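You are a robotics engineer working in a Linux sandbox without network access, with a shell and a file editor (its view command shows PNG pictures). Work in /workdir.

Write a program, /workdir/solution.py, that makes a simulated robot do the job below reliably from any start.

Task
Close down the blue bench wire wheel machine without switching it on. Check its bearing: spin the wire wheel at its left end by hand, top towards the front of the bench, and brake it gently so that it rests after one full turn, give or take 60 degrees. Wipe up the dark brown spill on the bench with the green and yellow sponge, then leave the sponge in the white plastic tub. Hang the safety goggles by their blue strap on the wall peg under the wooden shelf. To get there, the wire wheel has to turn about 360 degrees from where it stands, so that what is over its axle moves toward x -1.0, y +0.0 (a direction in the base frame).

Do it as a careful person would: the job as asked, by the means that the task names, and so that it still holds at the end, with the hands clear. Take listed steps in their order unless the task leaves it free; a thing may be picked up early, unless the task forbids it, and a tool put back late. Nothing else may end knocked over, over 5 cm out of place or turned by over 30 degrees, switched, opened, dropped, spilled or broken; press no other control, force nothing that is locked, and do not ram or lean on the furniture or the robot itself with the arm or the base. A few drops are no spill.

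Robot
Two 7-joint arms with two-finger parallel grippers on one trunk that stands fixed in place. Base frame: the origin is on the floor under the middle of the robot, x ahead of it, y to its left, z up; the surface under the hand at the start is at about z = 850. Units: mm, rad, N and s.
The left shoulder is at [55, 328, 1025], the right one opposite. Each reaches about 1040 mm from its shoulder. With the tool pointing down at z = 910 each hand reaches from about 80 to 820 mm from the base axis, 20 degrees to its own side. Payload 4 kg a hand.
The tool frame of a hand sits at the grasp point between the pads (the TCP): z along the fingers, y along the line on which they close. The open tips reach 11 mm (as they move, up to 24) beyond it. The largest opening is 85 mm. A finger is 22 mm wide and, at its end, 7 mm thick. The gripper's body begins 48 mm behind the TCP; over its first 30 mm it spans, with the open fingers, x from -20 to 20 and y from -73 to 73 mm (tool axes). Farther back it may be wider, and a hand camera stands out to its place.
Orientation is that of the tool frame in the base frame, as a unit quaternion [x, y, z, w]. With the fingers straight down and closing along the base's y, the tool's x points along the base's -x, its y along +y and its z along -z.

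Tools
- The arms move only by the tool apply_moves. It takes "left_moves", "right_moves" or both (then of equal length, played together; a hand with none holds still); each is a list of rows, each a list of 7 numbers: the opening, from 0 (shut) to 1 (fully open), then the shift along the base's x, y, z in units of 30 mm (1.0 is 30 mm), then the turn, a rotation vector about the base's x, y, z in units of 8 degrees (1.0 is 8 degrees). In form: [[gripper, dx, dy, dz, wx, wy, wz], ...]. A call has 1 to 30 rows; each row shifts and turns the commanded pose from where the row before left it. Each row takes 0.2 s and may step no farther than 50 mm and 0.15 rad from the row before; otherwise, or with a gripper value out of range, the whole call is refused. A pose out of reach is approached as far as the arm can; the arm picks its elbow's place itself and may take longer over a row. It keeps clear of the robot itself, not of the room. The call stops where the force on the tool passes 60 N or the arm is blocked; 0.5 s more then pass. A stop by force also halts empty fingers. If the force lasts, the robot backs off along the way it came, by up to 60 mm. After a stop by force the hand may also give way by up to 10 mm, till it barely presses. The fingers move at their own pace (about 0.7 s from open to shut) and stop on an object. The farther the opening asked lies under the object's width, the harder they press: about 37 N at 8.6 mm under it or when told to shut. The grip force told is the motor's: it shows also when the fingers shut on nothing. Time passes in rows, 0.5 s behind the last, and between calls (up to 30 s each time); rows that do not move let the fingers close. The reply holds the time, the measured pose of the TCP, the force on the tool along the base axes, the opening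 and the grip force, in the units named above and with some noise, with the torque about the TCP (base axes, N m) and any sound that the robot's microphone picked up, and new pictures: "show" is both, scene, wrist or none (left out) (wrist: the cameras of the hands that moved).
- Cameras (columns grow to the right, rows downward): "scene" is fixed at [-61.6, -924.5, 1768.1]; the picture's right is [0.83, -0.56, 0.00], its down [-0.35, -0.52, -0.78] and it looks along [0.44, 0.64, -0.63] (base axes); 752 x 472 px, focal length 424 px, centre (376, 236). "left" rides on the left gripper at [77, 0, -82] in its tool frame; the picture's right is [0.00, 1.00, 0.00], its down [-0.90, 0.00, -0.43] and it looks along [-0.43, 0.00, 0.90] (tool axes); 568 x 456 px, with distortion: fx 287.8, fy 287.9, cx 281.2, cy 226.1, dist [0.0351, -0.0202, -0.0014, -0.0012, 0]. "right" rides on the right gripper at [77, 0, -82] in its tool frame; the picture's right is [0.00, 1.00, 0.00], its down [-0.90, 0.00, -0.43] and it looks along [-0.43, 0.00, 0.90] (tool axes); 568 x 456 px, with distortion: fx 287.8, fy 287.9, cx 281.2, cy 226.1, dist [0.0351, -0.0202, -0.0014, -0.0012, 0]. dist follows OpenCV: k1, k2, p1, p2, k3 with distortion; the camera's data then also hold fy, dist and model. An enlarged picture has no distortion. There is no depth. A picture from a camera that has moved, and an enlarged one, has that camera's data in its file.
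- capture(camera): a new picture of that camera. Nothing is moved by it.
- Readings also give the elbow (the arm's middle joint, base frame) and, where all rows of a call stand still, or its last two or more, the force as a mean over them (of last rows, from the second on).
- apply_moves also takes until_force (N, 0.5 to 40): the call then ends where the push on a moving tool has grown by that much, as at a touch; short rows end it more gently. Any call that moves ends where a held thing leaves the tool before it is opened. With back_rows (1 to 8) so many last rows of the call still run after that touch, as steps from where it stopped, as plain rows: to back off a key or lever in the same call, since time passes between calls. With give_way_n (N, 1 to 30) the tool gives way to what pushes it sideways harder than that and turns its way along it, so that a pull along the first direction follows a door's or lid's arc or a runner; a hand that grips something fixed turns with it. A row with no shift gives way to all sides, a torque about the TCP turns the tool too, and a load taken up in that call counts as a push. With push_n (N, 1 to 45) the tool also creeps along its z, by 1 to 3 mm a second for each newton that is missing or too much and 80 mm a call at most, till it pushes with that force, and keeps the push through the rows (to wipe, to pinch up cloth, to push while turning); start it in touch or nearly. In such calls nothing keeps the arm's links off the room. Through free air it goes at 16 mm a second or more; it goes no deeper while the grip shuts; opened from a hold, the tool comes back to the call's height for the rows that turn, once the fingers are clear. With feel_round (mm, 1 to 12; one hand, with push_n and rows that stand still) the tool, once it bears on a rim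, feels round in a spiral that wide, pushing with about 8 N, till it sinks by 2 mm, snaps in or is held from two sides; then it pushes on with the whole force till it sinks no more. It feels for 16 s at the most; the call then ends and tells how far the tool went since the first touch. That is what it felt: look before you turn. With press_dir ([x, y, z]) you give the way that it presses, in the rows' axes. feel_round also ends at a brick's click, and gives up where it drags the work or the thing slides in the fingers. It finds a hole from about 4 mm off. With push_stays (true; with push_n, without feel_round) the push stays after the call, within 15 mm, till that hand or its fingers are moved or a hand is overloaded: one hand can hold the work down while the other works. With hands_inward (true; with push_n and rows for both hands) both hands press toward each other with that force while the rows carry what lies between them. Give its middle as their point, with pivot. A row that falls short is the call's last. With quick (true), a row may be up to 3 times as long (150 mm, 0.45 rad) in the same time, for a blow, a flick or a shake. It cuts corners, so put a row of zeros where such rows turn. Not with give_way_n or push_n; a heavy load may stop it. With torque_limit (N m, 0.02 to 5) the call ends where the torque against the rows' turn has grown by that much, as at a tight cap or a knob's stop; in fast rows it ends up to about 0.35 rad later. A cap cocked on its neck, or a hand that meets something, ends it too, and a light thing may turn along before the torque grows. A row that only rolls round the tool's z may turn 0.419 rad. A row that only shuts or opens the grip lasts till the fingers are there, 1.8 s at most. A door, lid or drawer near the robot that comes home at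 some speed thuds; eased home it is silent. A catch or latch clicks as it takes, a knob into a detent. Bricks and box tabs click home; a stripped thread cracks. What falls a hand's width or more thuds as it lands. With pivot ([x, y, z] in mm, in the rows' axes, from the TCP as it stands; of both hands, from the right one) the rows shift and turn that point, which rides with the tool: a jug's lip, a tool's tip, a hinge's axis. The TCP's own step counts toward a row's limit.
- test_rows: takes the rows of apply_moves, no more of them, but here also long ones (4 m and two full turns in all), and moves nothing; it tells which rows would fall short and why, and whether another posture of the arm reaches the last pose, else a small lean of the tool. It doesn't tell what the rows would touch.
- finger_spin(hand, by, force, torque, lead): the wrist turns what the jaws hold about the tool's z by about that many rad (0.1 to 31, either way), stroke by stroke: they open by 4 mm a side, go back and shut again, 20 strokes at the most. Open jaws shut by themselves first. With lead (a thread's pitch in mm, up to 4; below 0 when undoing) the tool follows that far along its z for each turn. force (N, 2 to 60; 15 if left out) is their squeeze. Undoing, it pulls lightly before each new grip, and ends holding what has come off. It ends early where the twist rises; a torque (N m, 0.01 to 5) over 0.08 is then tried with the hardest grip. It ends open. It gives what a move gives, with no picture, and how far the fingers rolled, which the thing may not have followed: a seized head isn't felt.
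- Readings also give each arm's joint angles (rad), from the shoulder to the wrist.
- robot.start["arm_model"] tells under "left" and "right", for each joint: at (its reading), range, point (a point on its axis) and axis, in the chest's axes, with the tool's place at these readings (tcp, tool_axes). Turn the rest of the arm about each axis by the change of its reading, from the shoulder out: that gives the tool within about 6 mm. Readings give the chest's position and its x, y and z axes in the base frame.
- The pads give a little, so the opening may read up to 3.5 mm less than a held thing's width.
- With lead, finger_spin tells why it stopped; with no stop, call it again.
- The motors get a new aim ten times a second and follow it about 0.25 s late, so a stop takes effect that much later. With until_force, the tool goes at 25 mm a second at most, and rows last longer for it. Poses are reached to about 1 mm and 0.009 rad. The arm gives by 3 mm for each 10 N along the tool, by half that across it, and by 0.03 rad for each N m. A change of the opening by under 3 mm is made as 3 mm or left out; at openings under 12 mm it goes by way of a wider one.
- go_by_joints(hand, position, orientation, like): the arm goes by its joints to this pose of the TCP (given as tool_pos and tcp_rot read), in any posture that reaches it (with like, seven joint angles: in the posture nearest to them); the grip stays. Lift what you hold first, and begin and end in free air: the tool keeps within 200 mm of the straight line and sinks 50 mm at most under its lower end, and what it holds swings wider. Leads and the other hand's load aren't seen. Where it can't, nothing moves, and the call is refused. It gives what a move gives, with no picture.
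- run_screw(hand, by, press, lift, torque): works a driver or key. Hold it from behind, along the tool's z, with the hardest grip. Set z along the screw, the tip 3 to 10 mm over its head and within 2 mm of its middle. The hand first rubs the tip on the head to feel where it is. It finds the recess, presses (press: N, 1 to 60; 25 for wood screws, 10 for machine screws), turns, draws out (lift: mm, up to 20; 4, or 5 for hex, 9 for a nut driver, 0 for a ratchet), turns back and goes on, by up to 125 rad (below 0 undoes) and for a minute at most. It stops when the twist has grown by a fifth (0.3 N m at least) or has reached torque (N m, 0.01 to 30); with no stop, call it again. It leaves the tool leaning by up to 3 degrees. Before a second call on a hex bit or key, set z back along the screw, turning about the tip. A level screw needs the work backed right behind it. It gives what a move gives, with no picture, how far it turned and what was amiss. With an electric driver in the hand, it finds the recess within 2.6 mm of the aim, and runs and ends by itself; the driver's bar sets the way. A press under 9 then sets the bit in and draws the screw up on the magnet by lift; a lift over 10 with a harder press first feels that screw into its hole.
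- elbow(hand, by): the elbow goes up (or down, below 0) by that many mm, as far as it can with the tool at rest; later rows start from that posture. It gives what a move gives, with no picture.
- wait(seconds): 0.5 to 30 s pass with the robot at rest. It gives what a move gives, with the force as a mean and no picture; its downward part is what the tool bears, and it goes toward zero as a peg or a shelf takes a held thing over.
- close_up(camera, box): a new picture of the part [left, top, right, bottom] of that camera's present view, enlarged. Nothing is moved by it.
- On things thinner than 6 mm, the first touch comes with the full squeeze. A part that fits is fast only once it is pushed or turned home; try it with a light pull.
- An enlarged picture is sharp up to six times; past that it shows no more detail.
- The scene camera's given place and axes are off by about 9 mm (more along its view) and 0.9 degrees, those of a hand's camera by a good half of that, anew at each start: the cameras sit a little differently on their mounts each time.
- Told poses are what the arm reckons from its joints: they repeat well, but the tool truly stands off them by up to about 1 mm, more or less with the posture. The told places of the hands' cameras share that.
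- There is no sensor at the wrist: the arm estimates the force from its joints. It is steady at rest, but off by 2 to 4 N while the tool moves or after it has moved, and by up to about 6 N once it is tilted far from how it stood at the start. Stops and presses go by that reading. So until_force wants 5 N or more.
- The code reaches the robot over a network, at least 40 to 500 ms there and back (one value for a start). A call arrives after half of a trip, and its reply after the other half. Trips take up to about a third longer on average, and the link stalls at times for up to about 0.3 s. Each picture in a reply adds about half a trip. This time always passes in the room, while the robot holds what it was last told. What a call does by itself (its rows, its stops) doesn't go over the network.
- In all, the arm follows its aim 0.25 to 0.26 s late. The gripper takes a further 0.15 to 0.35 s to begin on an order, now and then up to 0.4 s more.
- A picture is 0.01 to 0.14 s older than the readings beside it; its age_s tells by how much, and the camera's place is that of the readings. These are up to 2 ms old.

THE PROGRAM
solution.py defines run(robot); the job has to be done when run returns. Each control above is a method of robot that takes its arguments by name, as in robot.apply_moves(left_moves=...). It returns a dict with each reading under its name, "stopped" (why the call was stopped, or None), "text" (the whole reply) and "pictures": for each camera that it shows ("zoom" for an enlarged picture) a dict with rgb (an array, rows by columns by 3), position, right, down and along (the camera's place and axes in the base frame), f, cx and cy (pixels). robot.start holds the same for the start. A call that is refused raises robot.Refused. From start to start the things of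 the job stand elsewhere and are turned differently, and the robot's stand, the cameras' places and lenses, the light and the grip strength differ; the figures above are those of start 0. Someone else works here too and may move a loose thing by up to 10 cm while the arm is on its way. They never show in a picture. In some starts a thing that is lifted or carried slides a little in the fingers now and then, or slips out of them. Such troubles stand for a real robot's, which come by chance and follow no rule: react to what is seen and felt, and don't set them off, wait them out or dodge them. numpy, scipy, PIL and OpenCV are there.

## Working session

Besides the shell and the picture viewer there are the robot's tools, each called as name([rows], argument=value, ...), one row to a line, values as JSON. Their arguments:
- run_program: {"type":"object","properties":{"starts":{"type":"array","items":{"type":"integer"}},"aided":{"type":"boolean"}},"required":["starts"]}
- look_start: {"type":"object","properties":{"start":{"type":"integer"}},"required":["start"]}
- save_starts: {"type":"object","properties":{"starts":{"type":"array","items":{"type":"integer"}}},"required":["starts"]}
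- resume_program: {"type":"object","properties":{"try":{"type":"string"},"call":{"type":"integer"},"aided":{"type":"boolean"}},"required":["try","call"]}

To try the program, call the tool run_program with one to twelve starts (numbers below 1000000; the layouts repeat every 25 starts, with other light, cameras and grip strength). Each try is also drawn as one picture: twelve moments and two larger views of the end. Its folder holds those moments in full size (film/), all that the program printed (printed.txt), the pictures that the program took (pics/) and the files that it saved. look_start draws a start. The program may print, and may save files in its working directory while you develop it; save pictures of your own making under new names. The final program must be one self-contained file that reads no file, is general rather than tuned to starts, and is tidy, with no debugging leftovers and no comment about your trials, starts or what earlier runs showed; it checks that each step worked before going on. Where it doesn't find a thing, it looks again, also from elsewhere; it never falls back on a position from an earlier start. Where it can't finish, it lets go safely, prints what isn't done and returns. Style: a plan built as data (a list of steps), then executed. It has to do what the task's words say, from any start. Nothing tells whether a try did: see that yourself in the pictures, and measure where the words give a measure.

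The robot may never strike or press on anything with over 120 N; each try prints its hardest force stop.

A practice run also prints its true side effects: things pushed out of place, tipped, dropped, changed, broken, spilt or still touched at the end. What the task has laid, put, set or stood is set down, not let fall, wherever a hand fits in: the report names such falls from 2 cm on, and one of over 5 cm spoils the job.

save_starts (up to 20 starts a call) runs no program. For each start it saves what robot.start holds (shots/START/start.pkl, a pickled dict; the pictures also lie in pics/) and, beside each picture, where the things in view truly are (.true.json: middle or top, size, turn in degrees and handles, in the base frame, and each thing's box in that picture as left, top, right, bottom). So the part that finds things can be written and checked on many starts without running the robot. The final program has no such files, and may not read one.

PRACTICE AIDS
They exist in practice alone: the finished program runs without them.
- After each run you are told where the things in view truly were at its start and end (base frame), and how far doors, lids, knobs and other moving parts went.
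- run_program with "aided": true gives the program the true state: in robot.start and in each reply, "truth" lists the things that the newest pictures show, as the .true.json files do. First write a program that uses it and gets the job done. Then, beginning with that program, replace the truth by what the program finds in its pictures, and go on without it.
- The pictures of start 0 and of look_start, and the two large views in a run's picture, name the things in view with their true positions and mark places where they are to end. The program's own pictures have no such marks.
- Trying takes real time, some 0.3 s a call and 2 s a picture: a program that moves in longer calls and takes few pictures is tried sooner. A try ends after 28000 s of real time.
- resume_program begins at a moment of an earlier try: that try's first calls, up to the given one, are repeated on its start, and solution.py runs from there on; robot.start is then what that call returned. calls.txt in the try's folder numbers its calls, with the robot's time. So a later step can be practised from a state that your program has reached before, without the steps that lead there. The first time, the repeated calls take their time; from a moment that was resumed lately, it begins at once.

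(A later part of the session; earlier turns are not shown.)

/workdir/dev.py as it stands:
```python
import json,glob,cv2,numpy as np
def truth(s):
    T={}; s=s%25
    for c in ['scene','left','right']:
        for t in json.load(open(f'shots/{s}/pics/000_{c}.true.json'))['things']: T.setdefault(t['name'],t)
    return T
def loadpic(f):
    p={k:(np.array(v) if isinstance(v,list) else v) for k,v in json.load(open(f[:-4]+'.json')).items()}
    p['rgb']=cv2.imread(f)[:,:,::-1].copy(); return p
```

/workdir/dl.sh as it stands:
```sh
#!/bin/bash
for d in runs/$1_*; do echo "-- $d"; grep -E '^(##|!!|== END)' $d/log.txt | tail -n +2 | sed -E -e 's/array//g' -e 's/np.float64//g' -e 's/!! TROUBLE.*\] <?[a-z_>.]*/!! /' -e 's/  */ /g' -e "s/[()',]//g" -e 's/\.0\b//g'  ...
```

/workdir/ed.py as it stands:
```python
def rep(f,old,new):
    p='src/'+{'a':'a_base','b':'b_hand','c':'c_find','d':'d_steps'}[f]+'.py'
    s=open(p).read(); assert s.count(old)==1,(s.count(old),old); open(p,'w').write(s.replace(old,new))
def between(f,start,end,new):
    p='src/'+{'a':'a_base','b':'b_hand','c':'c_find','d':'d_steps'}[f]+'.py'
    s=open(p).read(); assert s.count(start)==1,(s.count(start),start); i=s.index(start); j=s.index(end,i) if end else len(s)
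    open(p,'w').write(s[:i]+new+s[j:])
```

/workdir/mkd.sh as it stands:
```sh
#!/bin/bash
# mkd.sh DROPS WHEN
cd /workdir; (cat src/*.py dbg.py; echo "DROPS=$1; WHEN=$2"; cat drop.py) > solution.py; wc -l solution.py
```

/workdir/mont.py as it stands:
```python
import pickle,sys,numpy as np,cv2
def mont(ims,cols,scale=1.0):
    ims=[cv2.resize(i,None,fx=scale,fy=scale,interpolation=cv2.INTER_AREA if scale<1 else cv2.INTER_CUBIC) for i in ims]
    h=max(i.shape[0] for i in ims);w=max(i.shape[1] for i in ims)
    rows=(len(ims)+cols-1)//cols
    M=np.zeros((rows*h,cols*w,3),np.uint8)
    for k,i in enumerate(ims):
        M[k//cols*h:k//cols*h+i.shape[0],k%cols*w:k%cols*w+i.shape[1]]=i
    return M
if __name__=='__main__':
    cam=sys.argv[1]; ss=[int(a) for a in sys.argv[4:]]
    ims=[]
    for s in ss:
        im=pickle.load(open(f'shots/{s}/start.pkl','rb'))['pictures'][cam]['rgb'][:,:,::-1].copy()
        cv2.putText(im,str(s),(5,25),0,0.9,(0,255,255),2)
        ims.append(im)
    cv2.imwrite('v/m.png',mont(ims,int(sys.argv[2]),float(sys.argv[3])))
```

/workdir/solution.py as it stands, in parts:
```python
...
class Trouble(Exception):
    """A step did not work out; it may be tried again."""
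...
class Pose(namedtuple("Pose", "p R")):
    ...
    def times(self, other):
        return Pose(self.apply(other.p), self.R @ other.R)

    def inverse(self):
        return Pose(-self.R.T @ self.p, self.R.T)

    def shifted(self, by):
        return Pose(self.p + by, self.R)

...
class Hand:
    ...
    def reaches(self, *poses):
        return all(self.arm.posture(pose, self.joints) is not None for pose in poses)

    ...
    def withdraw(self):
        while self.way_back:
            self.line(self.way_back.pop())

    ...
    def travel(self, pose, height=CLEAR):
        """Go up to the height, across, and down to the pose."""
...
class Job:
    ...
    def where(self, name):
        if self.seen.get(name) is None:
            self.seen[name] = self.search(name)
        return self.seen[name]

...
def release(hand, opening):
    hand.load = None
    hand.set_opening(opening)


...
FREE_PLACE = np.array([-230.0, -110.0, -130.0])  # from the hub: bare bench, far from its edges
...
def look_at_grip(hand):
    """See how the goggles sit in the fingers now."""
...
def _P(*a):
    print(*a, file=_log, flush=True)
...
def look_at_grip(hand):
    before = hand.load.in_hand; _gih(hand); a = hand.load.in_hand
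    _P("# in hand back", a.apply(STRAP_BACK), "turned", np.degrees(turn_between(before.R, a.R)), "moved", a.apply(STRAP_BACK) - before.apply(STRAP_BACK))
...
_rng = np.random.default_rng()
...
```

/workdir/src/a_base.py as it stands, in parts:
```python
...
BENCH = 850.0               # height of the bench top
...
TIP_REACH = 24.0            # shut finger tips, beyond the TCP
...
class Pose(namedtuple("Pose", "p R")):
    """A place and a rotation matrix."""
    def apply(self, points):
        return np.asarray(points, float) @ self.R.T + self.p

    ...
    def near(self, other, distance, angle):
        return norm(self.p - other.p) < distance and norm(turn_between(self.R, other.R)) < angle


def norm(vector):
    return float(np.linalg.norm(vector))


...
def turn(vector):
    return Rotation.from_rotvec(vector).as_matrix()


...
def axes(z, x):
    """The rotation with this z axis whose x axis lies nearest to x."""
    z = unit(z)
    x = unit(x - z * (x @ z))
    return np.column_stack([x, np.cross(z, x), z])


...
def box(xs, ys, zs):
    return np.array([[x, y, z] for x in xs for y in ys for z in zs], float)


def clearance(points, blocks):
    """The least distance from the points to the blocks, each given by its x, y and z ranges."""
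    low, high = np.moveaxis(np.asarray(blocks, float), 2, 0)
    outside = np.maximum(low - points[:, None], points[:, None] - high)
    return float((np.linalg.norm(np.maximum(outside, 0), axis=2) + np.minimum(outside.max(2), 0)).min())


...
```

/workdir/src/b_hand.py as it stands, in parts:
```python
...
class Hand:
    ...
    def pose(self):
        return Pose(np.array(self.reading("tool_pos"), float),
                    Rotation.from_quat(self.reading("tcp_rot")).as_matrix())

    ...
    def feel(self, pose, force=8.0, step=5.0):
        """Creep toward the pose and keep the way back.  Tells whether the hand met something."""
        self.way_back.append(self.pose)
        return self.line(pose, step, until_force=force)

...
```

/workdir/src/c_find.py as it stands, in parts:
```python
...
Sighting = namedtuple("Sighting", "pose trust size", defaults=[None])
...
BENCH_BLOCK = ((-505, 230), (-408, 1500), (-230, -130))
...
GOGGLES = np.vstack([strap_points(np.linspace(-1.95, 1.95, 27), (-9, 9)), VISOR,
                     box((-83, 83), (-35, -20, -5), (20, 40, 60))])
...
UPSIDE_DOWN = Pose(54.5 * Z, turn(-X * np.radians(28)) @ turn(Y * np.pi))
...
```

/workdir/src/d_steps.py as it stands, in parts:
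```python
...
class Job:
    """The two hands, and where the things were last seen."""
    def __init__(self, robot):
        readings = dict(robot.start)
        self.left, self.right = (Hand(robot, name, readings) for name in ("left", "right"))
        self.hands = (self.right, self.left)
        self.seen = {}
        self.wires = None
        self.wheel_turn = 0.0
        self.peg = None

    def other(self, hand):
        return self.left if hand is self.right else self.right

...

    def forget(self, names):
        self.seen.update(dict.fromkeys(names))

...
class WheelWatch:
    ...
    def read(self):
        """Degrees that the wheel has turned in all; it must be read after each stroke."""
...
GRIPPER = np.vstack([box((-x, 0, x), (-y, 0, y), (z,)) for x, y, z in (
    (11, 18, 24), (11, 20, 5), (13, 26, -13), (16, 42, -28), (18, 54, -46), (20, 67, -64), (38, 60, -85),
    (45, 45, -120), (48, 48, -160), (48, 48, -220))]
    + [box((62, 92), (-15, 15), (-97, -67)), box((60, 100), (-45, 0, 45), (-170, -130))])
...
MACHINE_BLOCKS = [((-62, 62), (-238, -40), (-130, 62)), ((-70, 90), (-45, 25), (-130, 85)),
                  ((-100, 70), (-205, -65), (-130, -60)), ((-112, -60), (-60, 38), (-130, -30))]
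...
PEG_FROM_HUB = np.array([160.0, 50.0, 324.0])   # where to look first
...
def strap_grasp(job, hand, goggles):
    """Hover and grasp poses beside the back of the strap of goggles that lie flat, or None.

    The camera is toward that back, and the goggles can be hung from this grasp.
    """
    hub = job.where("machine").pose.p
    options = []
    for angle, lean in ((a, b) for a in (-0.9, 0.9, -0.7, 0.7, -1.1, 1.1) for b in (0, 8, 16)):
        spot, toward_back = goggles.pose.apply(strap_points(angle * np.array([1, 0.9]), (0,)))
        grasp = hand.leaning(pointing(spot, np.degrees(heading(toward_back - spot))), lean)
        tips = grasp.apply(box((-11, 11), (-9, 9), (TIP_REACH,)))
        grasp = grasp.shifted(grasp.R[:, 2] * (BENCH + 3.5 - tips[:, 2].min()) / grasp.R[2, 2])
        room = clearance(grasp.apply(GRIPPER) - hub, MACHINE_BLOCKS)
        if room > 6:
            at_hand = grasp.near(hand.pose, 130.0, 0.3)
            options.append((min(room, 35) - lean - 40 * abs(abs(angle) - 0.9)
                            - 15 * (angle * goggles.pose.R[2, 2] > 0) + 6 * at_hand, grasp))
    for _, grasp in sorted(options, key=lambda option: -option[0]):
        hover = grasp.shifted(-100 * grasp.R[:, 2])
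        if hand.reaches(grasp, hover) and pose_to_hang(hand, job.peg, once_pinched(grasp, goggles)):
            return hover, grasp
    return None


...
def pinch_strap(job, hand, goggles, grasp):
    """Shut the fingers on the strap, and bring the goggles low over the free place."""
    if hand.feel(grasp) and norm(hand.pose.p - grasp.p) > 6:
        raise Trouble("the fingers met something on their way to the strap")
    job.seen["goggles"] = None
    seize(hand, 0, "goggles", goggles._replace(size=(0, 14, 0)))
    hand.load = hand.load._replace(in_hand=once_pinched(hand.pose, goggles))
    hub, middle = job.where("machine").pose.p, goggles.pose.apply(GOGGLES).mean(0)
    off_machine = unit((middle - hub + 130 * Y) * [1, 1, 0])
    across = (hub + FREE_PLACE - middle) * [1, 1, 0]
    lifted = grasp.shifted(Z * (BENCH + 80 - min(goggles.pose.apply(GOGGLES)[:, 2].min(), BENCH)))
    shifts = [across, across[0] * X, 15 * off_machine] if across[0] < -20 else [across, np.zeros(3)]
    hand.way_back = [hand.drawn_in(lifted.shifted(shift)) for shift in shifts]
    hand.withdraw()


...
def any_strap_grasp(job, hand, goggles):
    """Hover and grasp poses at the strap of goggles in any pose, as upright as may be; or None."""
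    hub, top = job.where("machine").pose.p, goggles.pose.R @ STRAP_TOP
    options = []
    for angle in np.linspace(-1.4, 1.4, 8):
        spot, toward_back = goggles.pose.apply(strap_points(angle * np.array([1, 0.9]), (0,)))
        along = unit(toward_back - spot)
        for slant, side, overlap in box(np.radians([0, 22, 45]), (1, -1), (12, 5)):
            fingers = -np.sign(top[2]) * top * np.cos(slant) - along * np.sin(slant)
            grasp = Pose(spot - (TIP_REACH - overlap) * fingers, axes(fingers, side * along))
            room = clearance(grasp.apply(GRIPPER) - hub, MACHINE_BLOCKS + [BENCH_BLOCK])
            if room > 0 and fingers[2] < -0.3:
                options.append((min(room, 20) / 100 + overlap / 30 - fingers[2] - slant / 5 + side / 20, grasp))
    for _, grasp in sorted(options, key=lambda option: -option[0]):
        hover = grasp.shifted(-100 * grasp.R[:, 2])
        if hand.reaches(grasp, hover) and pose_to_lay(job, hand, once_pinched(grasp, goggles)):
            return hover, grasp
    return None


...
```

```bash
cd /workdir && for d in runs/0[0-9][0-9]_start*; do if grep -q 'goggles left\|missed the goggles' $d/printed.txt 2>/dev/null; then echo -n "$(basename $d):$(grep -c 'goggles left\|missed the goggles' $d/printed.txt) "; fi; done; echo; for d in runs/0[0-9][0-9]_start*; do if grep -q 'sponge left\|missed the sponge' $d/printed.txt 2>/dev/null; then echo -n "$(basename $d):$(grep -c 'sponge left\|missed the sponge' $d/printed.txt) "; fi; done; echo; ls runs | sed 's/_start.*//' | uniq -c | tr '\n' ' '; tail -22 runs/045_start1118/log.txt | cut -c1-150
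```

```text
031_start809:1 031_start818:1 031_start822:1 034_start1002:1 034_start1012:1 040_start1002:5 040_start1017:2 041_start1002:1 042_start1017:2 042_start1021:2 043_start1108:1 043_start1112:1 045_start1102:1 045_start1104:4 045_start1109:2 045_start1113:1 045_start1118:2 045_start1122:1 
025_start1:1 
      1 002       1 004       1 005       1 006       1 007       1 008       4 009       1 010       1 011       1 012       6 013      12 014      12 015       1 016       2 017      12 018       1 019       1 020       1 021       1 022       1 023       3 024       1 025       3 026       9 027      12 029       6 030       3 031       2 032       6 033       6 034       2 035       1 036       1 037       1 038       1 039       2 040       1 041       2 042       6 043       2 044       6 045 # follow_goggles  [ 600.7 -214.7 1269.2] yaw 109 trust 0.61 None
# in hand back [64.1 33.6 21.2] turned [-2.7 -2.1 -1.5] moved [-1.5  0.6  0.2]
 140 t373 ap r [ 701.1 -140.1 1309.6] F [-1.7 -0.9  1.1] w 5.6 g 38.1 q [ 0.4  0.2  0.1  1.9 -0.1 -0.6 -0.6]  
 141 capture {'camera': 'right'}
# dump 38
# follow_goggles  [ 700.8 -214.4 1269.4] yaw 110 trust 0.63 None
# in hand back [63.6 33.2 21.1] turned [-0.4 -0.2 -1.3] moved [-0.5 -0.4 -0.1]
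 142 t375 ap r [ 705.3 -140.  1309.7] F [-2.  -1.7 -0.2] w 5.6 g 38.2 q [ 0.4  0.2  0.1  1.9 -0.1 -0.6 -0.7]  
 143 t380 ap r [ 805.4 -140.1 1309.7] F [-2.  -0.9  0.1] w 5.6 g 38.1 q [ 0.2  0.4 -0.   1.6  0.  -0.5 -0.7] {'until_force': 8.0} 
 144 t383 ap r [ 804.6 -140.7 1276.8] F [-1.3 -2.   3.9] w 5.6 g 38.4 q [ 0.2  0.5 -0.   1.6  0.  -0.6 -0.7] {'until_force': 10.0} 
 145 t384 ap r [ 805.  -140.1 1273.9] F [-1.1 -1.8  0.9] w 22.0 g 0.0 q [ 0.2  0.5 -0.   1.6  0.  -0.6 -0.7]  
 146 t386 ap r [ 662.  -177.4 1259.9] F [-1.6 -1.1  1.4] w 22.0 g 0.0 q [ 0.2  0.2 -0.1  2.1  0.  -0.8 -0.7]  
 147 t388 ap r [ 662.  -177.3 1259.8] F [-1.7 -1.2  1.3] w 85.3 g 0.1 q [ 0.2  0.2 -0.1  2.1  0.  -0.8 -0.7]  
 148 t390 ap r [ 642.8 -227.  1271.8] F [-2.1 -1.6  1.5] w 85.3 g 0.1 q [ 0.3  0.   0.1  2.1 -0.2 -0.6  0.1]  
 149 capture {'camera': 'right'}
# dump 39
# follow_goggles  [ 807.2 -217.2 1234.6] yaw 119 trust 0.95 None
 150 t393 go r [ 560.1 -290.  1261.5] F [-1.1 -2.2  1.5] w 85.3 g 0.0 q [ 0.1 -0.2  0.   2.1 -0.2  0.   0.2]  
 151 t395 go r [ 476.1 -353.2 1251.3] F [-1.7 -1.   2.4] w 85.3 g 0.0 q [-0.  -0.4  0.   1.9 -0.1  0.6  0.1]  
 152 t398 go r [ 393.5 -416.4 1240. ] F [ 0.3 -1.   1.4] w 85.3 g 0.0 q [-0.2 -0.3  0.   1.6 -0.   1.3  0. ]  
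 153 t400 go r [ 310.  -480.1 1229.4] F [0.2 1.1 1.3] w 85.3 g 0.0 q [-0.4 -0.   0.1  1.3  0.   1.9  0. ]  
== END True turn 0.0 peg [ 861.9 -197.7 1303.8]
```

View /workdir/runs/045_start1118/film.png

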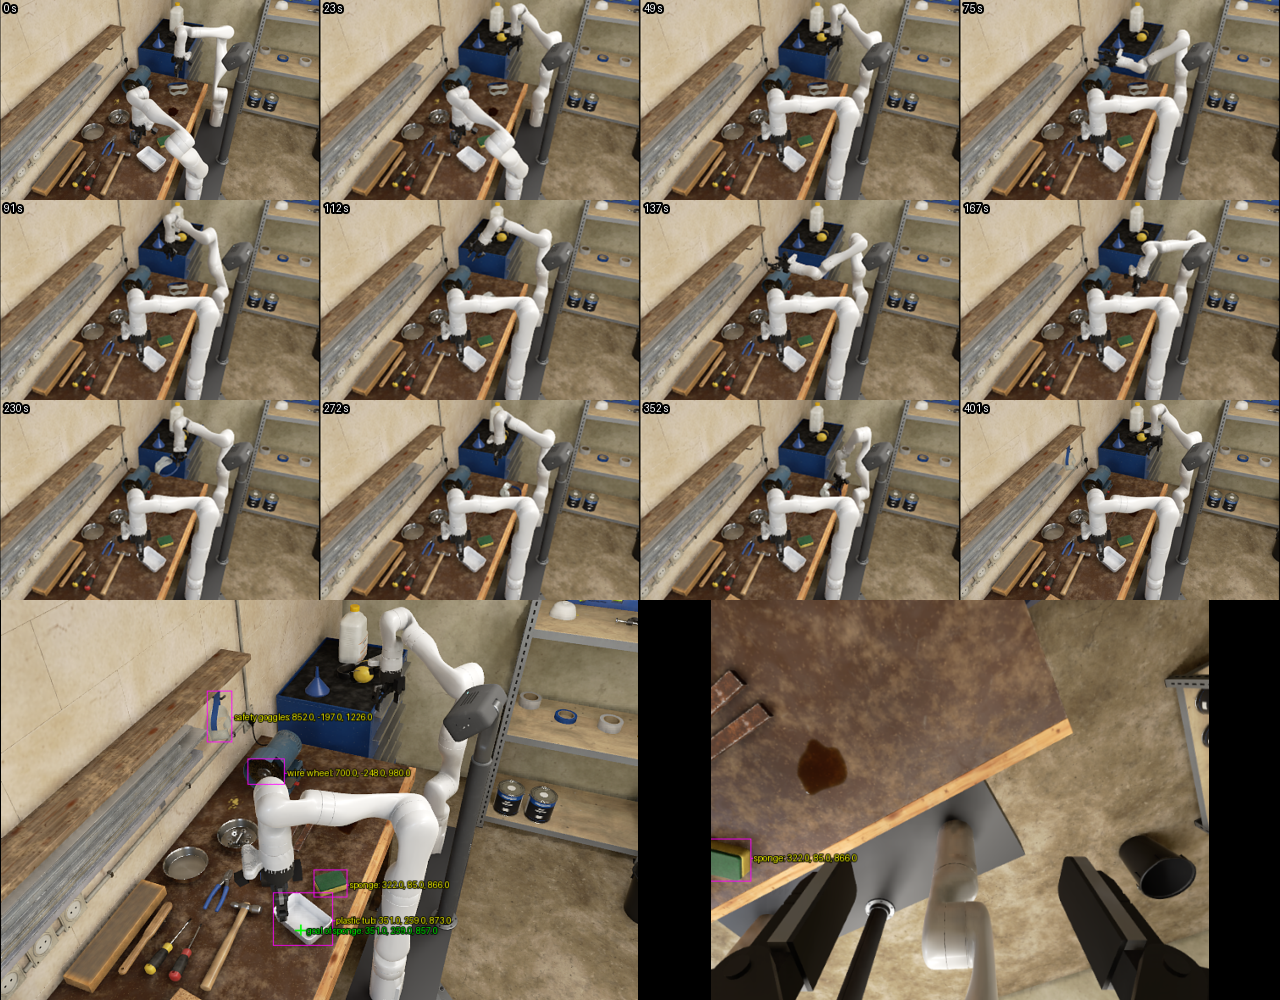

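```bash
cd /workdir && ls runs/045_start1118 | grep -v pkl; ls runs/042_start1017 | grep -v pkl; grep -E '^(##|!!)' runs/042_start1017/log.txt runs/040_start1017/log.txt | cut -c1-200; for n in 809 818 822; do cat runs/031_start$n/printed.txt; done; head -5 runs/045_start1118/calls.txt
```

```text
calls.txt
film
film.png
log.txt
pics
printed.txt
solution.py
calls.txt
film
film.png
log.txt
pics
printed.txt
solution.py
runs/042_start1017/log.txt:## DROP at [-200.5 -185.8  180.2] tilt 0
runs/042_start1017/log.txt:!! TROUBLE [('carry_out', 1597), ('hang_goggles', 1538), ('travel', 516), ('go', 476), ('_go_by_joints', 483), ('_call', 1703), ('_call', 423)] <run_path>.Trouble: the goggl
runs/042_start1017/log.txt:## FALLEN 17 8 True (array([ 357., -538.,  872.]), 'hub', array([-293., -338.]), 'top', array([ -0., -47., -88.]), 2.2) TRUE ([355.0, -537.0, 869.0], 154)
runs/042_start1017/log.txt:## DROP at [-92.7  95.3 331.8] tilt 78
runs/042_start1017/log.txt:!! TROUBLE [('carry_out', 1597), ('hang_goggles', 1539), ('line', 453), ('play', 443), ('_call', 1703), ('_call', 423)] <run_path>.Trouble: the goggles left the right hand
runs/042_start1017/log.txt:## FALLEN 35 8 False (array([334., -83., 889.]), 'hub', array([-315.,  117.]), 'top', array([ -3., -20., -98.]), 1.9) TRUE ([336.0, -83.0, 883.0], 173)
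runs/042_start1017/log.txt:## PINCH (array([-78.7,  25.7,  17.3]), array([-14.2,   9.9, -98.5]))
runs/042_start1017/log.txt:## LAID [  7.6 -15.6 -98.5]
runs/042_start1017/log.txt:## FALLEN 51 8 True (array([ 434., -316.,  872.]), 'hub', array([-215., -116.]), 'top', array([ -0., -47., -88.]), 2.6) TRUE ([436.0, -317.0, 869.0], 154)
runs/040_start1017/log.txt:## DROP at [-199.1 -184.5  -21.5] tilt 0
runs/040_start1017/log.txt:!! TROUBLE [('carry_out', 1579), ('hang_goggles', 1519), ('travel', 513), ('rise', 507), ('line', 453), ('play', 443), ('_call', 1685), ('_call', 423)] <run_path>.Trouble: t
runs/040_start1017/log.txt:## FALLEN 16 8 22s (array([ 432.7, -373.2,  885.7]), 'from hub', array([-217.5, -173.3]), 'top', array([  2.,   3., 100.]), 2.37) TRUE ([432.0, -374.0, 887.0], -127.0, 1, [8
runs/040_start1017/log.txt:## DROP at [-232.9 -190.6  179.1] tilt 0
runs/040_start1017/log.txt:!! TROUBLE [('carry_out', 1579), ('hang_goggles', 1519), ('travel', 516), ('go', 476), ('_go_by_joints', 483), ('_call', 1685), ('_call', 423)] <run_path>.Trouble: the goggl
runs/040_start1017/log.txt:## FALLEN 32 8 15s (array([ 203.6, -400.2,  871.9]), 'from hub', array([-446.6, -200.3]), 'top', array([ -0.,   9., 100.]), 1.65) TRUE ([210.0, -400.0, 869.0], -100.0, 154, 
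runs/040_start1017/log.txt:## PINCH None
runs/040_start1017/log.txt:!! TROUBLE [('carry_out', 1579), ('hang_goggles', 1513), ('recover_goggles', 1498), ('needs', 1186)] <run_path>.Trouble: the strap is out of reach
runs/040_start1017/log.txt:## FALLEN 46 8 12s (array([ 203.5, -399.8,  871.5]), 'from hub', array([-446.7, -199.9]), 'top', array([ -1.,   9., 100.]), 1.64) TRUE ([210.0, -400.0, 869.0], -100.0, 154, 
runs/040_start1017/log.txt:## PINCH None
runs/040_start1017/log.txt:!! TROUBLE [('carry_out', 1579), ('hang_goggles', 1513), ('recover_goggles', 1498), ('needs', 1186)] <run_path>.Trouble: the strap is out of reach
runs/040_start1017/log.txt:## FALLEN 60 8 20s (array([ 202.3, -399.4,  871.1]), 'from hub', array([-447.9, -199.5]), 'top', array([ -1.,   8., 100.]), 1.66) TRUE ([210.0, -400.0, 869.0], -100.0, 154, 
runs/040_start1017/log.txt:## PINCH None
runs/040_start1017/log.txt:!! TROUBLE [('carry_out', 1579), ('hang_goggles', 1513), ('recover_goggles', 1498), ('needs', 1186)] <run_path>.Trouble: the strap is out of reach
runs/040_start1017/log.txt:## FALLEN 74 8 12s (array([ 203.7, -400. ,  870.1]), 'from hub', array([-446.5, -200.1]), 'top', array([-2., 11., 99.]), 1.65) TRUE ([210.0, -400.0, 869.0], -100.0, 154, [79
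runs/040_start1017/log.txt:## PINCH None
runs/040_start1017/log.txt:!! TROUBLE [('carry_out', 1579), ('hang_goggles', 1513), ('recover_goggles', 1498), ('needs', 1186)] <run_path>.Trouble: the strap is out of reach
runs/040_start1017/log.txt:## FALLEN 88 8 17s (array([ 203.2, -399.2,  870.1]), 'from hub', array([-447. , -199.3]), 'top', array([-3., 10., 99.]), 1.65) TRUE ([210.0, -400.0, 869.0], -100.0, 154, [79
runs/040_start1017/log.txt:## PINCH None
runs/040_start1017/log.txt:!! TROUBLE [('carry_out', 1579), ('hang_goggles', 1513), ('recover_goggles', 1498), ('needs', 1186)] <run_path>.Trouble: the strap is out of reach
runs/040_start1017/log.txt:## FALLEN 102 8 12s (array([ 204.2, -399.5,  871.6]), 'from hub', array([-446. , -199.6]), 'top', array([-2., 10., 99.]), 1.65) TRUE ([210.0, -400.0, 869.0], -100.0, 154, [7
runs/040_start1017/log.txt:## PINCH None
runs/040_start1017/log.txt:!! TROUBLE [('carry_out', 1579), ('hang_goggles', 1513), ('recover_goggles', 1498), ('needs', 1186)] <run_path>.Trouble: the strap is out of reach
runs/040_start1017/log.txt:## FALLEN 116 8 20s (array([ 203.2, -399.3,  870.6]), 'from hub', array([-447. , -199.4]), 'top', array([ -2.,   9., 100.]), 1.64) TRUE ([210.0, -400.0, 869.0], -100.0, 154,
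runs/040_start1017/log.txt:## PINCH None
runs/040_start1017/log.txt:!! TROUBLE [('carry_out', 1579), ('hang_goggles', 1513), ('recover_goggles', 1498), ('needs', 1186)] <run_path>.Trouble: the strap is out of reach
runs/040_start1017/log.txt:## FALLEN 130 8 16s (array([ 203.6, -399.9,  872.3]), 'from hub', array([-446.6, -200. ]), 'top', array([ -1.,   8., 100.]), 1.67) TRUE ([210.0, -400.0, 869.0], -100.0, 154,
runs/040_start1017/log.txt:## PINCH None
runs/040_start1017/log.txt:!! TROUBLE [('carry_out', 1579), ('hang_goggles', 1513), ('recover_goggles', 1498), ('needs', 1186)] <run_path>.Trouble: the strap is out of reach
runs/040_start1017/log.txt:## FALLEN 144 8 21s (array([ 202.4, -399. ,  870.6]), 'from hub', array([-447.8, -199.2]), 'top', array([ -3.,   9., 100.]), 1.67) TRUE ([210.0, -400.0, 869.0], -100.0, 154,
runs/040_start1017/log.txt:## PINCH None
runs/040_start1017/log.txt:!! TROUBLE [('carry_out', 1579), ('hang_goggles', 1513), ('recover_goggles', 1498), ('needs', 1186)] <run_path>.Trouble: the strap is out of reach
runs/040_start1017/log.txt:## FALLEN 158 8 19s (array([ 204.1, -400.1,  871.1]), 'from hub', array([-446.1, -200.2]), 'top', array([-2., 10., 99.]), 1.67) TRUE ([210.0, -400.0, 869.0], -100.0, 154, [7
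runs/040_start1017/log.txt:## PINCH None
runs/040_start1017/log.txt:!! TROUBLE [('carry_out', 1579), ('hang_goggles', 1513), ('recover_goggles', 1498), ('needs', 1186)] <run_path>.Trouble: the strap is out of reach
runs/040_start1017/log.txt:## FALLEN 172 8 15s (array([ 203.3, -399.8,  871.2]), 'from hub', array([-446.9, -199.9]), 'top', array([ -1.,  10., 100.]), 1.64) TRUE ([210.0, -400.0, 869.0], -100.0, 154,
runs/040_start1017/log.txt:## PINCH None
runs/040_start1017/log.txt:!! TROUBLE [('carry_out', 1579), ('hang_goggles', 1513), ('recover_goggles', 1498), ('needs', 1186)] <run_path>.Trouble: the strap is out of reach
runs/040_start1017/log.txt:## FALLEN 186 8 17s (array([ 203.3, -399.9,  871. ]), 'from hub', array([-446.9, -200. ]), 'top', array([ -1.,  10., 100.]), 1.66) TRUE ([210.0, -400.0, 869.0], -100.0, 154,
runs/040_start1017/log.txt:## PINCH None
runs/040_start1017/log.txt:!! TROUBLE [('carry_out', 1579), ('hang_goggles', 1513), ('recover_goggles', 1498), ('needs', 1186)] <run_path>.Trouble: the strap is out of reach
slip at [ 499.7 -199.7 1279.8]
Could not yet hang the goggles on the peg: the goggles left the right hand.
Could not yet hang the goggles on the peg: the strap is out of reach.
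Could not yet hang the goggles on the peg: the goggles cannot be found.
Could not yet hang the goggles on the peg: the goggles cannot be found.
Could not yet hang the goggles on the peg: the strap is out of reach.
Could not yet hang the goggles on the peg: the goggles cannot be found.
Not done: hang the goggles on the peg.
slip at [ 469.9 -517.3  978.5]
Could not yet hang the goggles on the peg: the goggles left the right hand.
All is done.
slip at [ 428.9 -434.6 1269.2]
Could not yet hang the goggles on the peg: the goggles left the right hand.
Could not yet hang the goggles on the peg: the strap is out of reach.
Could not yet hang the goggles on the peg: the strap is out of reach.
Could not yet hang the goggles on the peg: the strap is out of reach.
Could not yet hang the goggles on the peg: the strap is out of reach.
Could not yet hang the goggles on the peg: the strap is out of reach.
Not done: hang the goggles on the peg.
1 0.1 s capture
2 1.4 s apply_moves
3 9.8 s go_by_joints
4 9.9 s capture
5 12.2 s apply_moves
```

```bash
cd /workdir && grep -n -B3 'met something' runs/045_start1102/log.txt | head -12 | cut -c1-170; ls runs/045_start1102/pics | tail -3; ls runs/045_start1113/pics | tail -3; cat pm.py | head -20; grep -n 'capture' runs/045_start1102/log.txt | tail -2;  for d in runs/034_start1002 runs/034_start1012 runs/040_start1002 runs/041_start1002 runs/042_start1021 runs/045_start1104 runs/045_start1109; do [ -f $d/log.txt ] && python - $d <<'EOF'
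import sys,re
L=open(sys.argv[1]+'/log.txt').read().splitlines()
t0=None; forced=False; out=[]
prev=None
for l in L:
    m=re.match(r' \d+ t(\d+) (\w+) r \[\s*(\S+)\s+(\S+)\s+([\d.]+)\s*\].* w ([\d.]+) g ([\d.]+)',l)
    if l.startswith('## DROP'): forced=True
    if m:
        t,w,g,z=int(m[1]),float(m[6]),float(m[7]),float(m[5])
        if prev and prev[1]>25 and w<10 and g>5: t0=t; w0=w; g0=g; forced=False
        if prev and 1.5<prev[1]<10 and w<1.5 and not forced and t0: out.append(f'(+{t-t0}s z{prev[2]:.0f}->{z:.0f} w{w0} g{g0})')
        prev=(t,w,z)
print(sys.argv[1],*out)
EOF
done
```

```text
138-# dump 18
139-# follow_goggles  [489.4 158.1 852.8] yaw 39 trust 0.98 None
140- 86 t205 ap r [404.3 162.2 897. ] F [ 3.7 -0.9  5.3] w 32.3 g 0.1 q [ 0.9  0.8 -0.   1.1  0.   1.2  0.4] {'until_force': 8.0} stopped in row 20 (right hand): the forc
141:!! TROUBLE [('run', 1625), ('carry_out', 1673), ('carry_out', 1609), ('hang_goggles', 1536), ('take_fallen_goggles', 1524), ('pinch_strap', 1436)] the fingers met som
--
213-# dump 34
214-# follow_goggles  [488.8 159.2 852. ] yaw 37 trust 0.98 None
215- 127 t301 ap r [405.8 166.5 895.9] F [ 2.1 -2.1  4.7] w 32.0 g 0.3 q [ 0.9  0.8 -0.   1.1  0.   1.2  0.4] {'until_force': 8.0} stopped in row 21 (right hand): the for
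216:!! TROUBLE [('run', 1625), ('carry_out', 1673), ('carry_out', 1609), ('hang_goggles', 1536), ('take_fallen_goggles', 1524), ('pinch_strap', 1436)] the fingers met som
--
289-# dump 50
290-# follow_goggles  [488.8 157.9 851.7] yaw 39 trust 0.98 None
372_right.png
379_right.json
379_right.png
308_right.png
310_right.json
310_right.png
"""pm.py out cols scale files..."""
import sys,cv2
from mont import mont
ims=[]
for f in sys.argv[4:]:
    im=cv2.imread(f); cv2.putText(im,f.split('/')[-3][-5:]+' '+f.split('/')[-1][:-4],(5,25),0,0.8,(0,255,255),2); ims.append(im)
cv2.imwrite(sys.argv[1],mont(ims,int(sys.argv[2]),float(sys.argv[3])))
555: 328 capture {'camera': 'right'}
591: 335 capture {'camera': 'right'}
runs/040_start1002 (+6s z957->1080 w4.3 g21.9) (+5s z967->968 w6.0 g24.3)
runs/042_start1021 (+1s z877->959 w4.4 g23.3)
runs/045_start1104 (+3s z958->957 w4.4 g23.0) (+4s z959->960 w5.6 g24.6)
runs/045_start1109
```

```bash
cd /workdir && ls runs/045_start1113/pics/*.png | tail -9; python pm.py v/m.png 3 0.6 $(ls runs/045_start1113/pics/*right.png | tail -8 | head -3)
```

```text
runs/045_start1113/pics/287_right.png
runs/045_start1113/pics/292_right.png
runs/045_start1113/pics/294_right.png
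runs/045_start1113/pics/298_right.png
runs/045_start1113/pics/301_right.png
runs/045_start1113/pics/303_right.png
runs/045_start1113/pics/306_right.png
runs/045_start1113/pics/308_right.png
runs/045_start1113/pics/310_right.png
```

View /workdir/v/m.png

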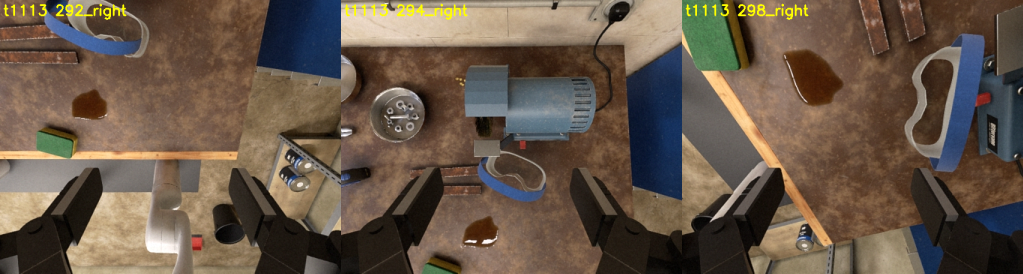

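```bash
cd /workdir && cat off.py | head -30; ls shots | head -3
```

```text
"""offline helpers: build Views from saved pictures"""
import glob,json,os,time,numpy as np,cv2
from dev import *
exec(''.join(open(f).read() for f in sorted(glob.glob('src/[a-c]_*.py'))))
np.set_printoptions(precision=1,suppress=True,linewidth=200)
CAMR=np.array([[0,1,0],[-0.902,0,-0.431],[-0.431,0,0.902]]).T
def mkview(f,opening=85,mount=np.zeros(6)):
    p=loadpic(f) if isinstance(f,str) else f
    C=np.column_stack([p['right'],p['down'],p['along']]); R=Rotation.from_matrix(C@CAMR.T).as_matrix()
    v=View(p,Pose(p['position']-R@CAMERA_PLACE,R),opening,mount); v.mount=mount; return v
def tpose(T,n):
    t=T[n]; c=t.get('pivot',t['centre'])
    if n=='sponge':
        k=np.array(t['corners']); a=k[1]-k[0]; b=k[2]-k[1]; d=a if np.hypot(*a[:2])>np.hypot(*b[:2]) else b
        return c[0],c[1],np.degrees(np.arctan2(d[1],d[0]))
    return c[0],c[1],t.get('yaw',0)
def err(s,T,n):
    x,y,a=tpose(T,n); m=360 if 'gog' in n else 180
    return np.array([s.pose.p[0]-x,s.pose.p[1]-y,(np.degrees(heading(s.pose.R[:,0]))-a+m/2)%m-m/2])
FIND={'wire wheel':find_machine,'sponge':find_sponge,'plastic tub':find_tub,'safety goggles':find_goggles}
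import re
def mounts(d):
    L=[l for l in open(d+'/log.txt') if 'find_mount' in l]
    o=[]
    for l in L[-2:]:
        n=np.array(re.findall(r'-?\d+\.?\d*',l),float); o.append(np.r_[n[:3],np.radians(n[3:])])
    return dict(right=o[0],left=o[1])
def startno(d): return int(d.split('start')[1])
import pickle
def _un(x):
0
1
10
```

```bash
cd /workdir && cat > cov.py <<'EOF'
"""coverage of the recovery grasps over resting poses"""
import glob,pickle,sys,numpy as np,collections
from multiprocessing import Pool
exec(''.join(open(f).read() for f in sorted(glob.glob('src/*.py'))))
class R: start=pickle.load(open('shots/0/start.pkl','rb'))
def one(seed):
    rng=np.random.default_rng(seed)
    job=Job(R); hand=job.right
    hub=np.array([rng.choice([650,700,750,800,850]),rng.choice([-248,-198,-148,-98,-48]),980.])
    job.seen['machine']=Sighting(Pose(hub,np.eye(3)),1); job.peg=hub+PEG_FROM_HUB
    kind='ABC'[seed%3]
    while True:
        way={'A':np.eye(3),'B':UPSIDE_DOWN.R,'C':turn(Y*rng.uniform(-.4,.4))@turn(X*np.radians(rng.choice([88,124])))}[kind]
        Rr=turn(Z*rng.uniform(0,6.3))@way
        p=hub+[rng.uniform(-430,60),rng.uniform(-340,200),0]; p[2]=BENCH-(GOGGLES@Rr[2]).min()*(kind=='C')+(kind=='B')*54.5
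        g=Sighting(Pose(p,Rr),1)
        if clearance(g.pose.apply(GOGGLES)-hub,MACHINE_BLOCKS)>0: break
    d=kind!='C' and strap_grasp(job,hand,g)
    a=d or any_strap_grasp(job,hand,g)
    return kind,('direct' if d else 'any' if a else 'none'),(p-hub)[:2].round(),hub[:2]
if __name__=='__main__':
    with Pool(4) as P: o=P.map(one,range(int(sys.argv[1])))
    print(sorted(collections.Counter((k,r) for k,r,*_ in o).items()))
    if len(sys.argv)>2: print([(k,*p.astype(int).tolist(),int(h[0])) for k,r,p,h in o if r=='none'])
EOF
nproc; time OMP_NUM_THREADS=1 python cov.py 120 v
```

```text
2
[(('A', 'direct'), 36), (('A', 'none'), 4), (('B', 'direct'), 40), (('C', 'any'), 31), (('C', 'none'), 9)]
[('A', -31, 153, 850), ('A', -79, 154, 750), ('C', -325, -132, 800), ('A', -46, 128, 650), ('C', -94, 185, 850), ('C', -163, -213, 700), ('C', -330, -315, 850), ('C', 49, 86, 650), ('A', -5, -333, 800), ('C', -262, -206, 800), ('C', -250, 89, 850), ('C', -411, 123, 750), ('C', -189, -299, 650)]
real	0m13.817s
user	0m26.309s
sys	0m0.096s
```

```bash
cd /workdir && cat > e2.py <<'EOF'
from ed import *
rep('d', '''        for slant, side, overlap in box(np.radians([0, 22, 45]), (1, -1), (12, 5)):
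            fingers = -np.sign(top[2]) * top * np.cos(slant) - along * np.sin(slant)
            grasp = Pose(spot - (TIP_REACH - overlap) * fingers, axes(fingers, side * along))
            room = clearance(grasp.apply(GRIPPER) - hub, MACHINE_BLOCKS + [BENCH_BLOCK])
            if room > 0 and fingers[2] < -0.3:
                options.append((min(room, 20) / 100 + overlap / 30 - fingers[2] - slant / 5 + side / 20, grasp))
''', '''        for slant, side, overlap in box(np.radians([0, 22, 45, 135, 158, 180]), (1, -1), (12, 5)):
            fingers = -top * np.cos(slant) - along * np.sin(slant)
            grasp = Pose(spot - (TIP_REACH - overlap) * fingers, axes(fingers, side * along))
            room = clearance(grasp.apply(GRIPPER) - hub, MACHINE_BLOCKS + [BENCH_BLOCK])
            if room > 0 and fingers[2] < -0.3 and job.open_way_to(grasp):
                merit = min(room, 20) / 100 + overlap / 30 - fingers[2] - np.sin(slant) / 5 + side / 20
                options.append((merit, grasp))
''')
rep('d', '''        if room > 6:
            at_hand''', '''        if room > 6 and job.open_way_to(grasp):
            at_hand''')
rep('d', '''        self.peg = None

''', '''        self.peg = None
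        self.blocked = []

''')
rep('d', '''    def forget(self, names):''', '''    def open_way_to(self, grasp):
        """Whether the fingers have not yet met something on their way to such a grasp."""
        return not any(grasp.near(blocked, 30.0, 0.7) for blocked in self.blocked)

    def forget(self, names):''')
rep('d', '''    if hand.feel(grasp) and norm(hand.pose.p - grasp.p) > 6:
''', '''    if hand.feel(grasp) and norm(hand.pose.p - grasp.p) > 6:
        job.blocked.append(grasp)
''')
EOF
python e2.py; time OMP_NUM_THREADS=1 python cov.py 120 v
```

```text
[(('A', 'direct'), 36), (('A', 'none'), 4), (('B', 'direct'), 40), (('C', 'any'), 37), (('C', 'none'), 3)]
[('A', -31, 153, 850), ('A', -79, 154, 750), ('C', -325, -132, 800), ('A', -46, 128, 650), ('C', -163, -213, 700), ('A', -5, -333, 800), ('C', -189, -299, 650)]
real	0m14.685s
user	0m28.517s
sys	0m0.103s
```

```bash
cd /workdir && cat > stand.py <<'EOF'

# ======== STAND-ON-LENS TESTS
_ps = pinch_strap
_once = [True]
def pinch_strap(job, hand, goggles, grasp):
    _ps(job, hand, goggles, grasp)
    if not _once[0]: return
    _once[0] = False
    look_at_grip(hand)
    hub = job.where("machine").pose.p
    for _ in range(300):
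        rot = turn(Z * _rng.uniform(0, 6.3)) @ turn(X * np.radians(86))
        g = Pose(hub + FREE_PLACE + [*_rng.uniform(-40, 40, 2), 0] - Z * (GOGGLES @ rot[2]).min(), rot)
        tool = g.times(hand.load.in_hand.inverse())
        pts = tool.apply(GRIPPER) - hub
        if tool.R[0, 2] > -0.1 and clearance(pts, MACHINE_BLOCKS + [BENCH_BLOCK]) > 15 and tool.R[1, 2] > -0.3 and hand.reaches(tool, tool.shifted(70 * Z), tool.shifted(-80 * tool.R[:, 2])): break
    else: raise Trouble("no standing pose")
    hand.travel(tool.shifted(70 * Z), 1120)
    hand.feel(tool.shifted(-3 * Z))
    release(hand, 32)
    hand.way_back = [hand.pose.shifted(-80 * tool.R[:, 2] + 100 * Z), hand.pose.shifted(-70 * tool.R[:, 2])]
    hand.withdraw()
    _P("## STOOD")
    raise Trouble("stood on lens")
EOF
./mkd.sh 0 "[1]"; cat stand.py >> solution.py; python -c "import ast;ast.parse(open('solution.py').read())"
```

```text
1749 solution.py
```

run_program(starts=[1127,1129,1137,1146], aided=true)

```text
start 1127: the program ran to its end; ended at 422 s after 152 calls; force stops 0; side effects: sponge was laid on the spill, not wiped over it; picture: runs/046_start1127/film.png
truly, at the start (base frame, mm): wire wheel middle [800.0, -48.0, 980.0], turned to 0.0 degrees (shut 0.0, open 360.0); sponge middle [367.0, 151.0, 866.0]; plastic tub middle [404.0, 359.0, 873.0], turned 157.0 degrees; safety goggles middle [562.0, -274.0, 887.0], turned 56.0 degrees; tape measure middle [630.0, 263.0, 883.0], turned -70.0 degrees; hammer middle [630.0, 543.0, 866.0], turned -86.0 degrees; steel bar middle [590.0, 80.0, 856.0], turned -90.0 degrees
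truly, at the end (base frame, mm): wire wheel middle [800.0, -48.0, 980.0], turned to 0.0 degrees (shut 0.0, open 360.0); sponge middle [367.0, 151.0, 866.0]; plastic tub middle [404.0, 359.0, 873.0], turned 157.0 degrees; safety goggles middle [922.0, -1.0, 1226.0], turned -80.0 degrees
truly, parts that move: wire wheel turns from 0 (shut) to 360 (open) degrees: 0 at the start, 0 to 0 on the way, 0 at the end; wire wheel switch turns from 0 (shut) to 35 (open) degrees: -0 at the start, -0 to -0 on the way, -0 at the end
Could not yet hang the goggles on the peg: stood on lens.
All is done.

start 1129: the program ran to its end; ended at 275 s after 109 calls; force stops 0; side effects: sponge was laid on the spill, not wiped over it; picture: runs/046_start1129/film.png
truly, at the start (base frame, mm): wire wheel middle [800.0, -48.0, 980.0], turned to 0.0 degrees (shut 0.0, open 360.0); sponge middle [441.0, 105.0, 866.0]; plastic tub middle [411.0, 311.0, 873.0], turned 165.0 degrees; safety goggles middle [510.0, -318.0, 887.0], turned -119.0 degrees; tape measure middle [585.0, 300.0, 883.0], turned -70.0 degrees; hammer middle [585.0, 580.0, 866.0], turned -86.0 degrees; pliers middle [697.0, 398.0, 858.0], turned -85.0 degrees; steel bar middle [590.0, 80.0, 856.0], turned -90.0 degrees
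truly, at the end (base frame, mm): wire wheel middle [800.0, -48.0, 980.0], turned to 0.0 degrees (shut 0.0, open 360.0); sponge middle [441.0, 105.0, 866.0]; plastic tub middle [411.0, 311.0, 873.0], turned 165.0 degrees; safety goggles middle [539.0, -152.0, 928.0], turned -118.0 degrees
truly, parts that move: wire wheel turns from 0 (shut) to 360 (open) degrees: 0 at the start, 0 to 0 on the way, 0 at the end; wire wheel switch turns from 0 (shut) to 35 (open) degrees: -0 at the start, -0 to -0 on the way, -0 at the end
Could not yet hang the goggles on the peg: stood on lens.
Could not yet hang the goggles on the peg: the right hand cannot reach [ 485. -146. 1100.].
Could not yet hang the goggles on the peg: the right hand cannot reach [ 485. -146. 1100.].
Could not yet hang the goggles on the peg: the right hand cannot reach [ 485. -146. 1100.].
Could not yet hang the goggles on the peg: the right hand cannot reach [ 485. -146. 1100.].
Could not yet hang the goggles on the peg: the right hand cannot reach [ 485. -146. 1100.].
Could not yet hang the goggles on the peg: the right hand cannot reach [ 485. -146. 1100.].
Could not yet hang the goggles on the peg: the right hand cannot reach [ 485. -146. 1100.].
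Not done: hang the goggles on the peg.

start 1137: the program ran to its end; ended at 570 s after 204 calls; force stops 0; side effects: sponge was laid on the spill, not wiped over it; picture: runs/046_start1137/film.png
truly, at the start (base frame, mm): wire wheel middle [850.0, -98.0, 980.0], turned to 0.0 degrees (shut 0.0, open 360.0); sponge middle [518.0, 160.0, 866.0]; plastic tub middle [435.0, 367.0, 873.0], turned -52.0 degrees; safety goggles middle [480.0, -388.0, 887.0], turned 173.0 degrees; tape measure middle [628.0, 250.0, 883.0], turned -70.0 degrees; hammer middle [628.0, 530.0, 866.0], turned -86.0 degrees
truly, at the end (base frame, mm): wire wheel middle [850.0, -98.0, 980.0], turned to 0.0 degrees (shut 0.0, open 360.0); sponge middle [518.0, 160.0, 866.0]; plastic tub middle [435.0, 367.0, 873.0], turned -52.0 degrees; safety goggles middle [971.0, -52.0, 1226.0], turned -80.0 degrees
truly, parts that move: wire wheel turns from 0 (shut) to 360 (open) degrees: 0 at the start, 0 to 0 on the way, 0 at the end; wire wheel switch turns from 0 (shut) to 35 (open) degrees: -0 at the start, -0 to -0 on the way, -0 at the end
Could not yet hang the goggles on the peg: stood on lens.
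Could not yet hang the goggles on the peg: the goggles left the right hand.
Could not yet hang the goggles on the peg: the goggles left the right hand.
All is done.

start 1146: the program ran to its end; ended at 253 s after 105 calls; force stops 0; side effects: sponge was laid on the spill, not wiped over it; picture: runs/046_start1146/film.png
truly, at the start (base frame, mm): wire wheel middle [850.0, -198.0, 980.0], turned to 0.0 degrees (shut 0.0, open 360.0); sponge middle [438.0, -69.0, 866.0]; plastic tub middle [419.0, 257.0, 873.0], turned 123.0 degrees; safety goggles middle [681.0, -414.0, 887.0], turned -6.0 degrees; hammer middle [680.0, 471.0, 866.0], turned -86.0 degrees; tape measure middle [680.0, 191.0, 883.0], turned -70.0 degrees
truly, at the end (base frame, mm): wire wheel middle [850.0, -198.0, 980.0], turned to 0.0 degrees (shut 0.0, open 360.0); sponge middle [438.0, -69.0, 866.0]; plastic tub middle [419.0, 257.0, 873.0], turned 123.0 degrees; safety goggles middle [593.0, -322.0, 928.0], turned -49.0 degrees
truly, parts that move: wire wheel turns from 0 (shut) to 360 (open) degrees: 0 at the start, 0 to 0 on the way, 0 at the end; wire wheel switch turns from 0 (shut) to 35 (open) degrees: -0 at the start, -0 to -0 on the way, -0 at the end
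Could not yet hang the goggles on the peg: stood on lens.
Could not yet hang the goggles on the peg: the right hand cannot reach [ 542. -290. 1100.].
Could not yet hang the goggles on the peg: the right hand cannot reach [ 542. -290. 1100.].
Could not yet hang the goggles on the peg: the right hand cannot reach [ 542. -290. 1100.].
Could not yet hang the goggles on the peg: the right hand cannot reach [ 542. -290. 1100.].
Could not yet hang the goggles on the peg: the right hand cannot reach [ 542. -290. 1100.].
Could not yet hang the goggles on the peg: the right hand cannot reach [ 542. -290. 1100.].
Could not yet hang the goggles on the peg: the right hand cannot reach [ 542. -290. 1100.].
Not done: hang the goggles on the peg.
```

```bash
cd /workdir && ./dl.sh 046 | head -50
```

```text
-- runs/046_start1127
## STOOD
!! on lens
## FALLEN 17 8 False [ 579. -189. 925.] hub [-219. -140.] top [ 3. 80. -59.] 1.9 TRUE [582 -193 928] 89
## PINCH [-76.5 34.7 17.8] [ 16.8 48.5 -85.8]
## LAID [ 46.6 -64.1 -61. ]
## FALLEN 33 8 True [ 570. -161. 887.] hub [-228. -113.] top [ 0. 0. 100.] 2.3 TRUE [572 -163 887] 1
== END True turn 0 peg [ 958. -1.9 1302.7]
-- runs/046_start1129
## STOOD
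!! on lens
## FALLEN 17 8 False [ 536. -168. 928.] hub [-262. -117.] top [-13. 75. -64.] 1.8 TRUE [537 -169 928] 89
## PINCH [76.5 34.7 17.8] [ 42.9 -2.7 -90.3]
!! right hand cannot reach [ 485. -146. 1100.]
!! right hand cannot reach [ 485. -146. 1100.]
!! right hand cannot reach [ 485. -146. 1100.]
!! right hand cannot reach [ 485. -146. 1100.]
!! right hand cannot reach [ 485. -146. 1100.]
!! right hand cannot reach [ 485. -146. 1100.]
!! right hand cannot reach [ 485. -146. 1100.]
== END False turn 0 peg [ 960.8 0.3 1304.7]
-- runs/046_start1137
## STOOD
!! on lens
## FALLEN 17 8 False [ 551. -193. 937.] hub [-297. -93.] top [-40. 92. 1.] 1.8 TRUE [545 -199 928] 89
## PINCH [76.5 40.8 33.6] [ 46.2 -1.1 -88.7]
## FALLEN 33 8 False [ 578. -255. 928.] hub [-270. -156.] top [-13. 99. 3.] 2 TRUE [576 -256 928] 88
## PINCH [76.5 40.8 33.6] [ 30.2 27.2 -91.4]
## FALLEN 49 8 True [ 608. -130. 887.] hub [-240. -30.] top [ 0. 0. 100.] 2.2 TRUE [609 -131 887] 1
== END True turn 0 peg [1009.7 -49.8 1304. ]
-- runs/046_start1146
## STOOD
!! on lens
## FALLEN 17 8 False [ 599. -331. 932.] hub [-249. -129.] top [-21. 76. -62.] 1.9 TRUE [601 -331 928] 89
## PINCH [76.5 34.7 17.8] [ 27.3 35.6 -89.4]
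!! right hand cannot reach [ 542. -290. 1100.]
!! right hand cannot reach [ 542. -290. 1100.]
!! right hand cannot reach [ 542. -290. 1100.]
!! right hand cannot reach [ 542. -290. 1100.]
!! right hand cannot reach [ 542. -290. 1100.]
!! right hand cannot reach [ 542. -290. 1100.]
!! right hand cannot reach [ 542. -290. 1100.]
== END False turn 0 peg [1008.6 -150.8 1303.4]
```

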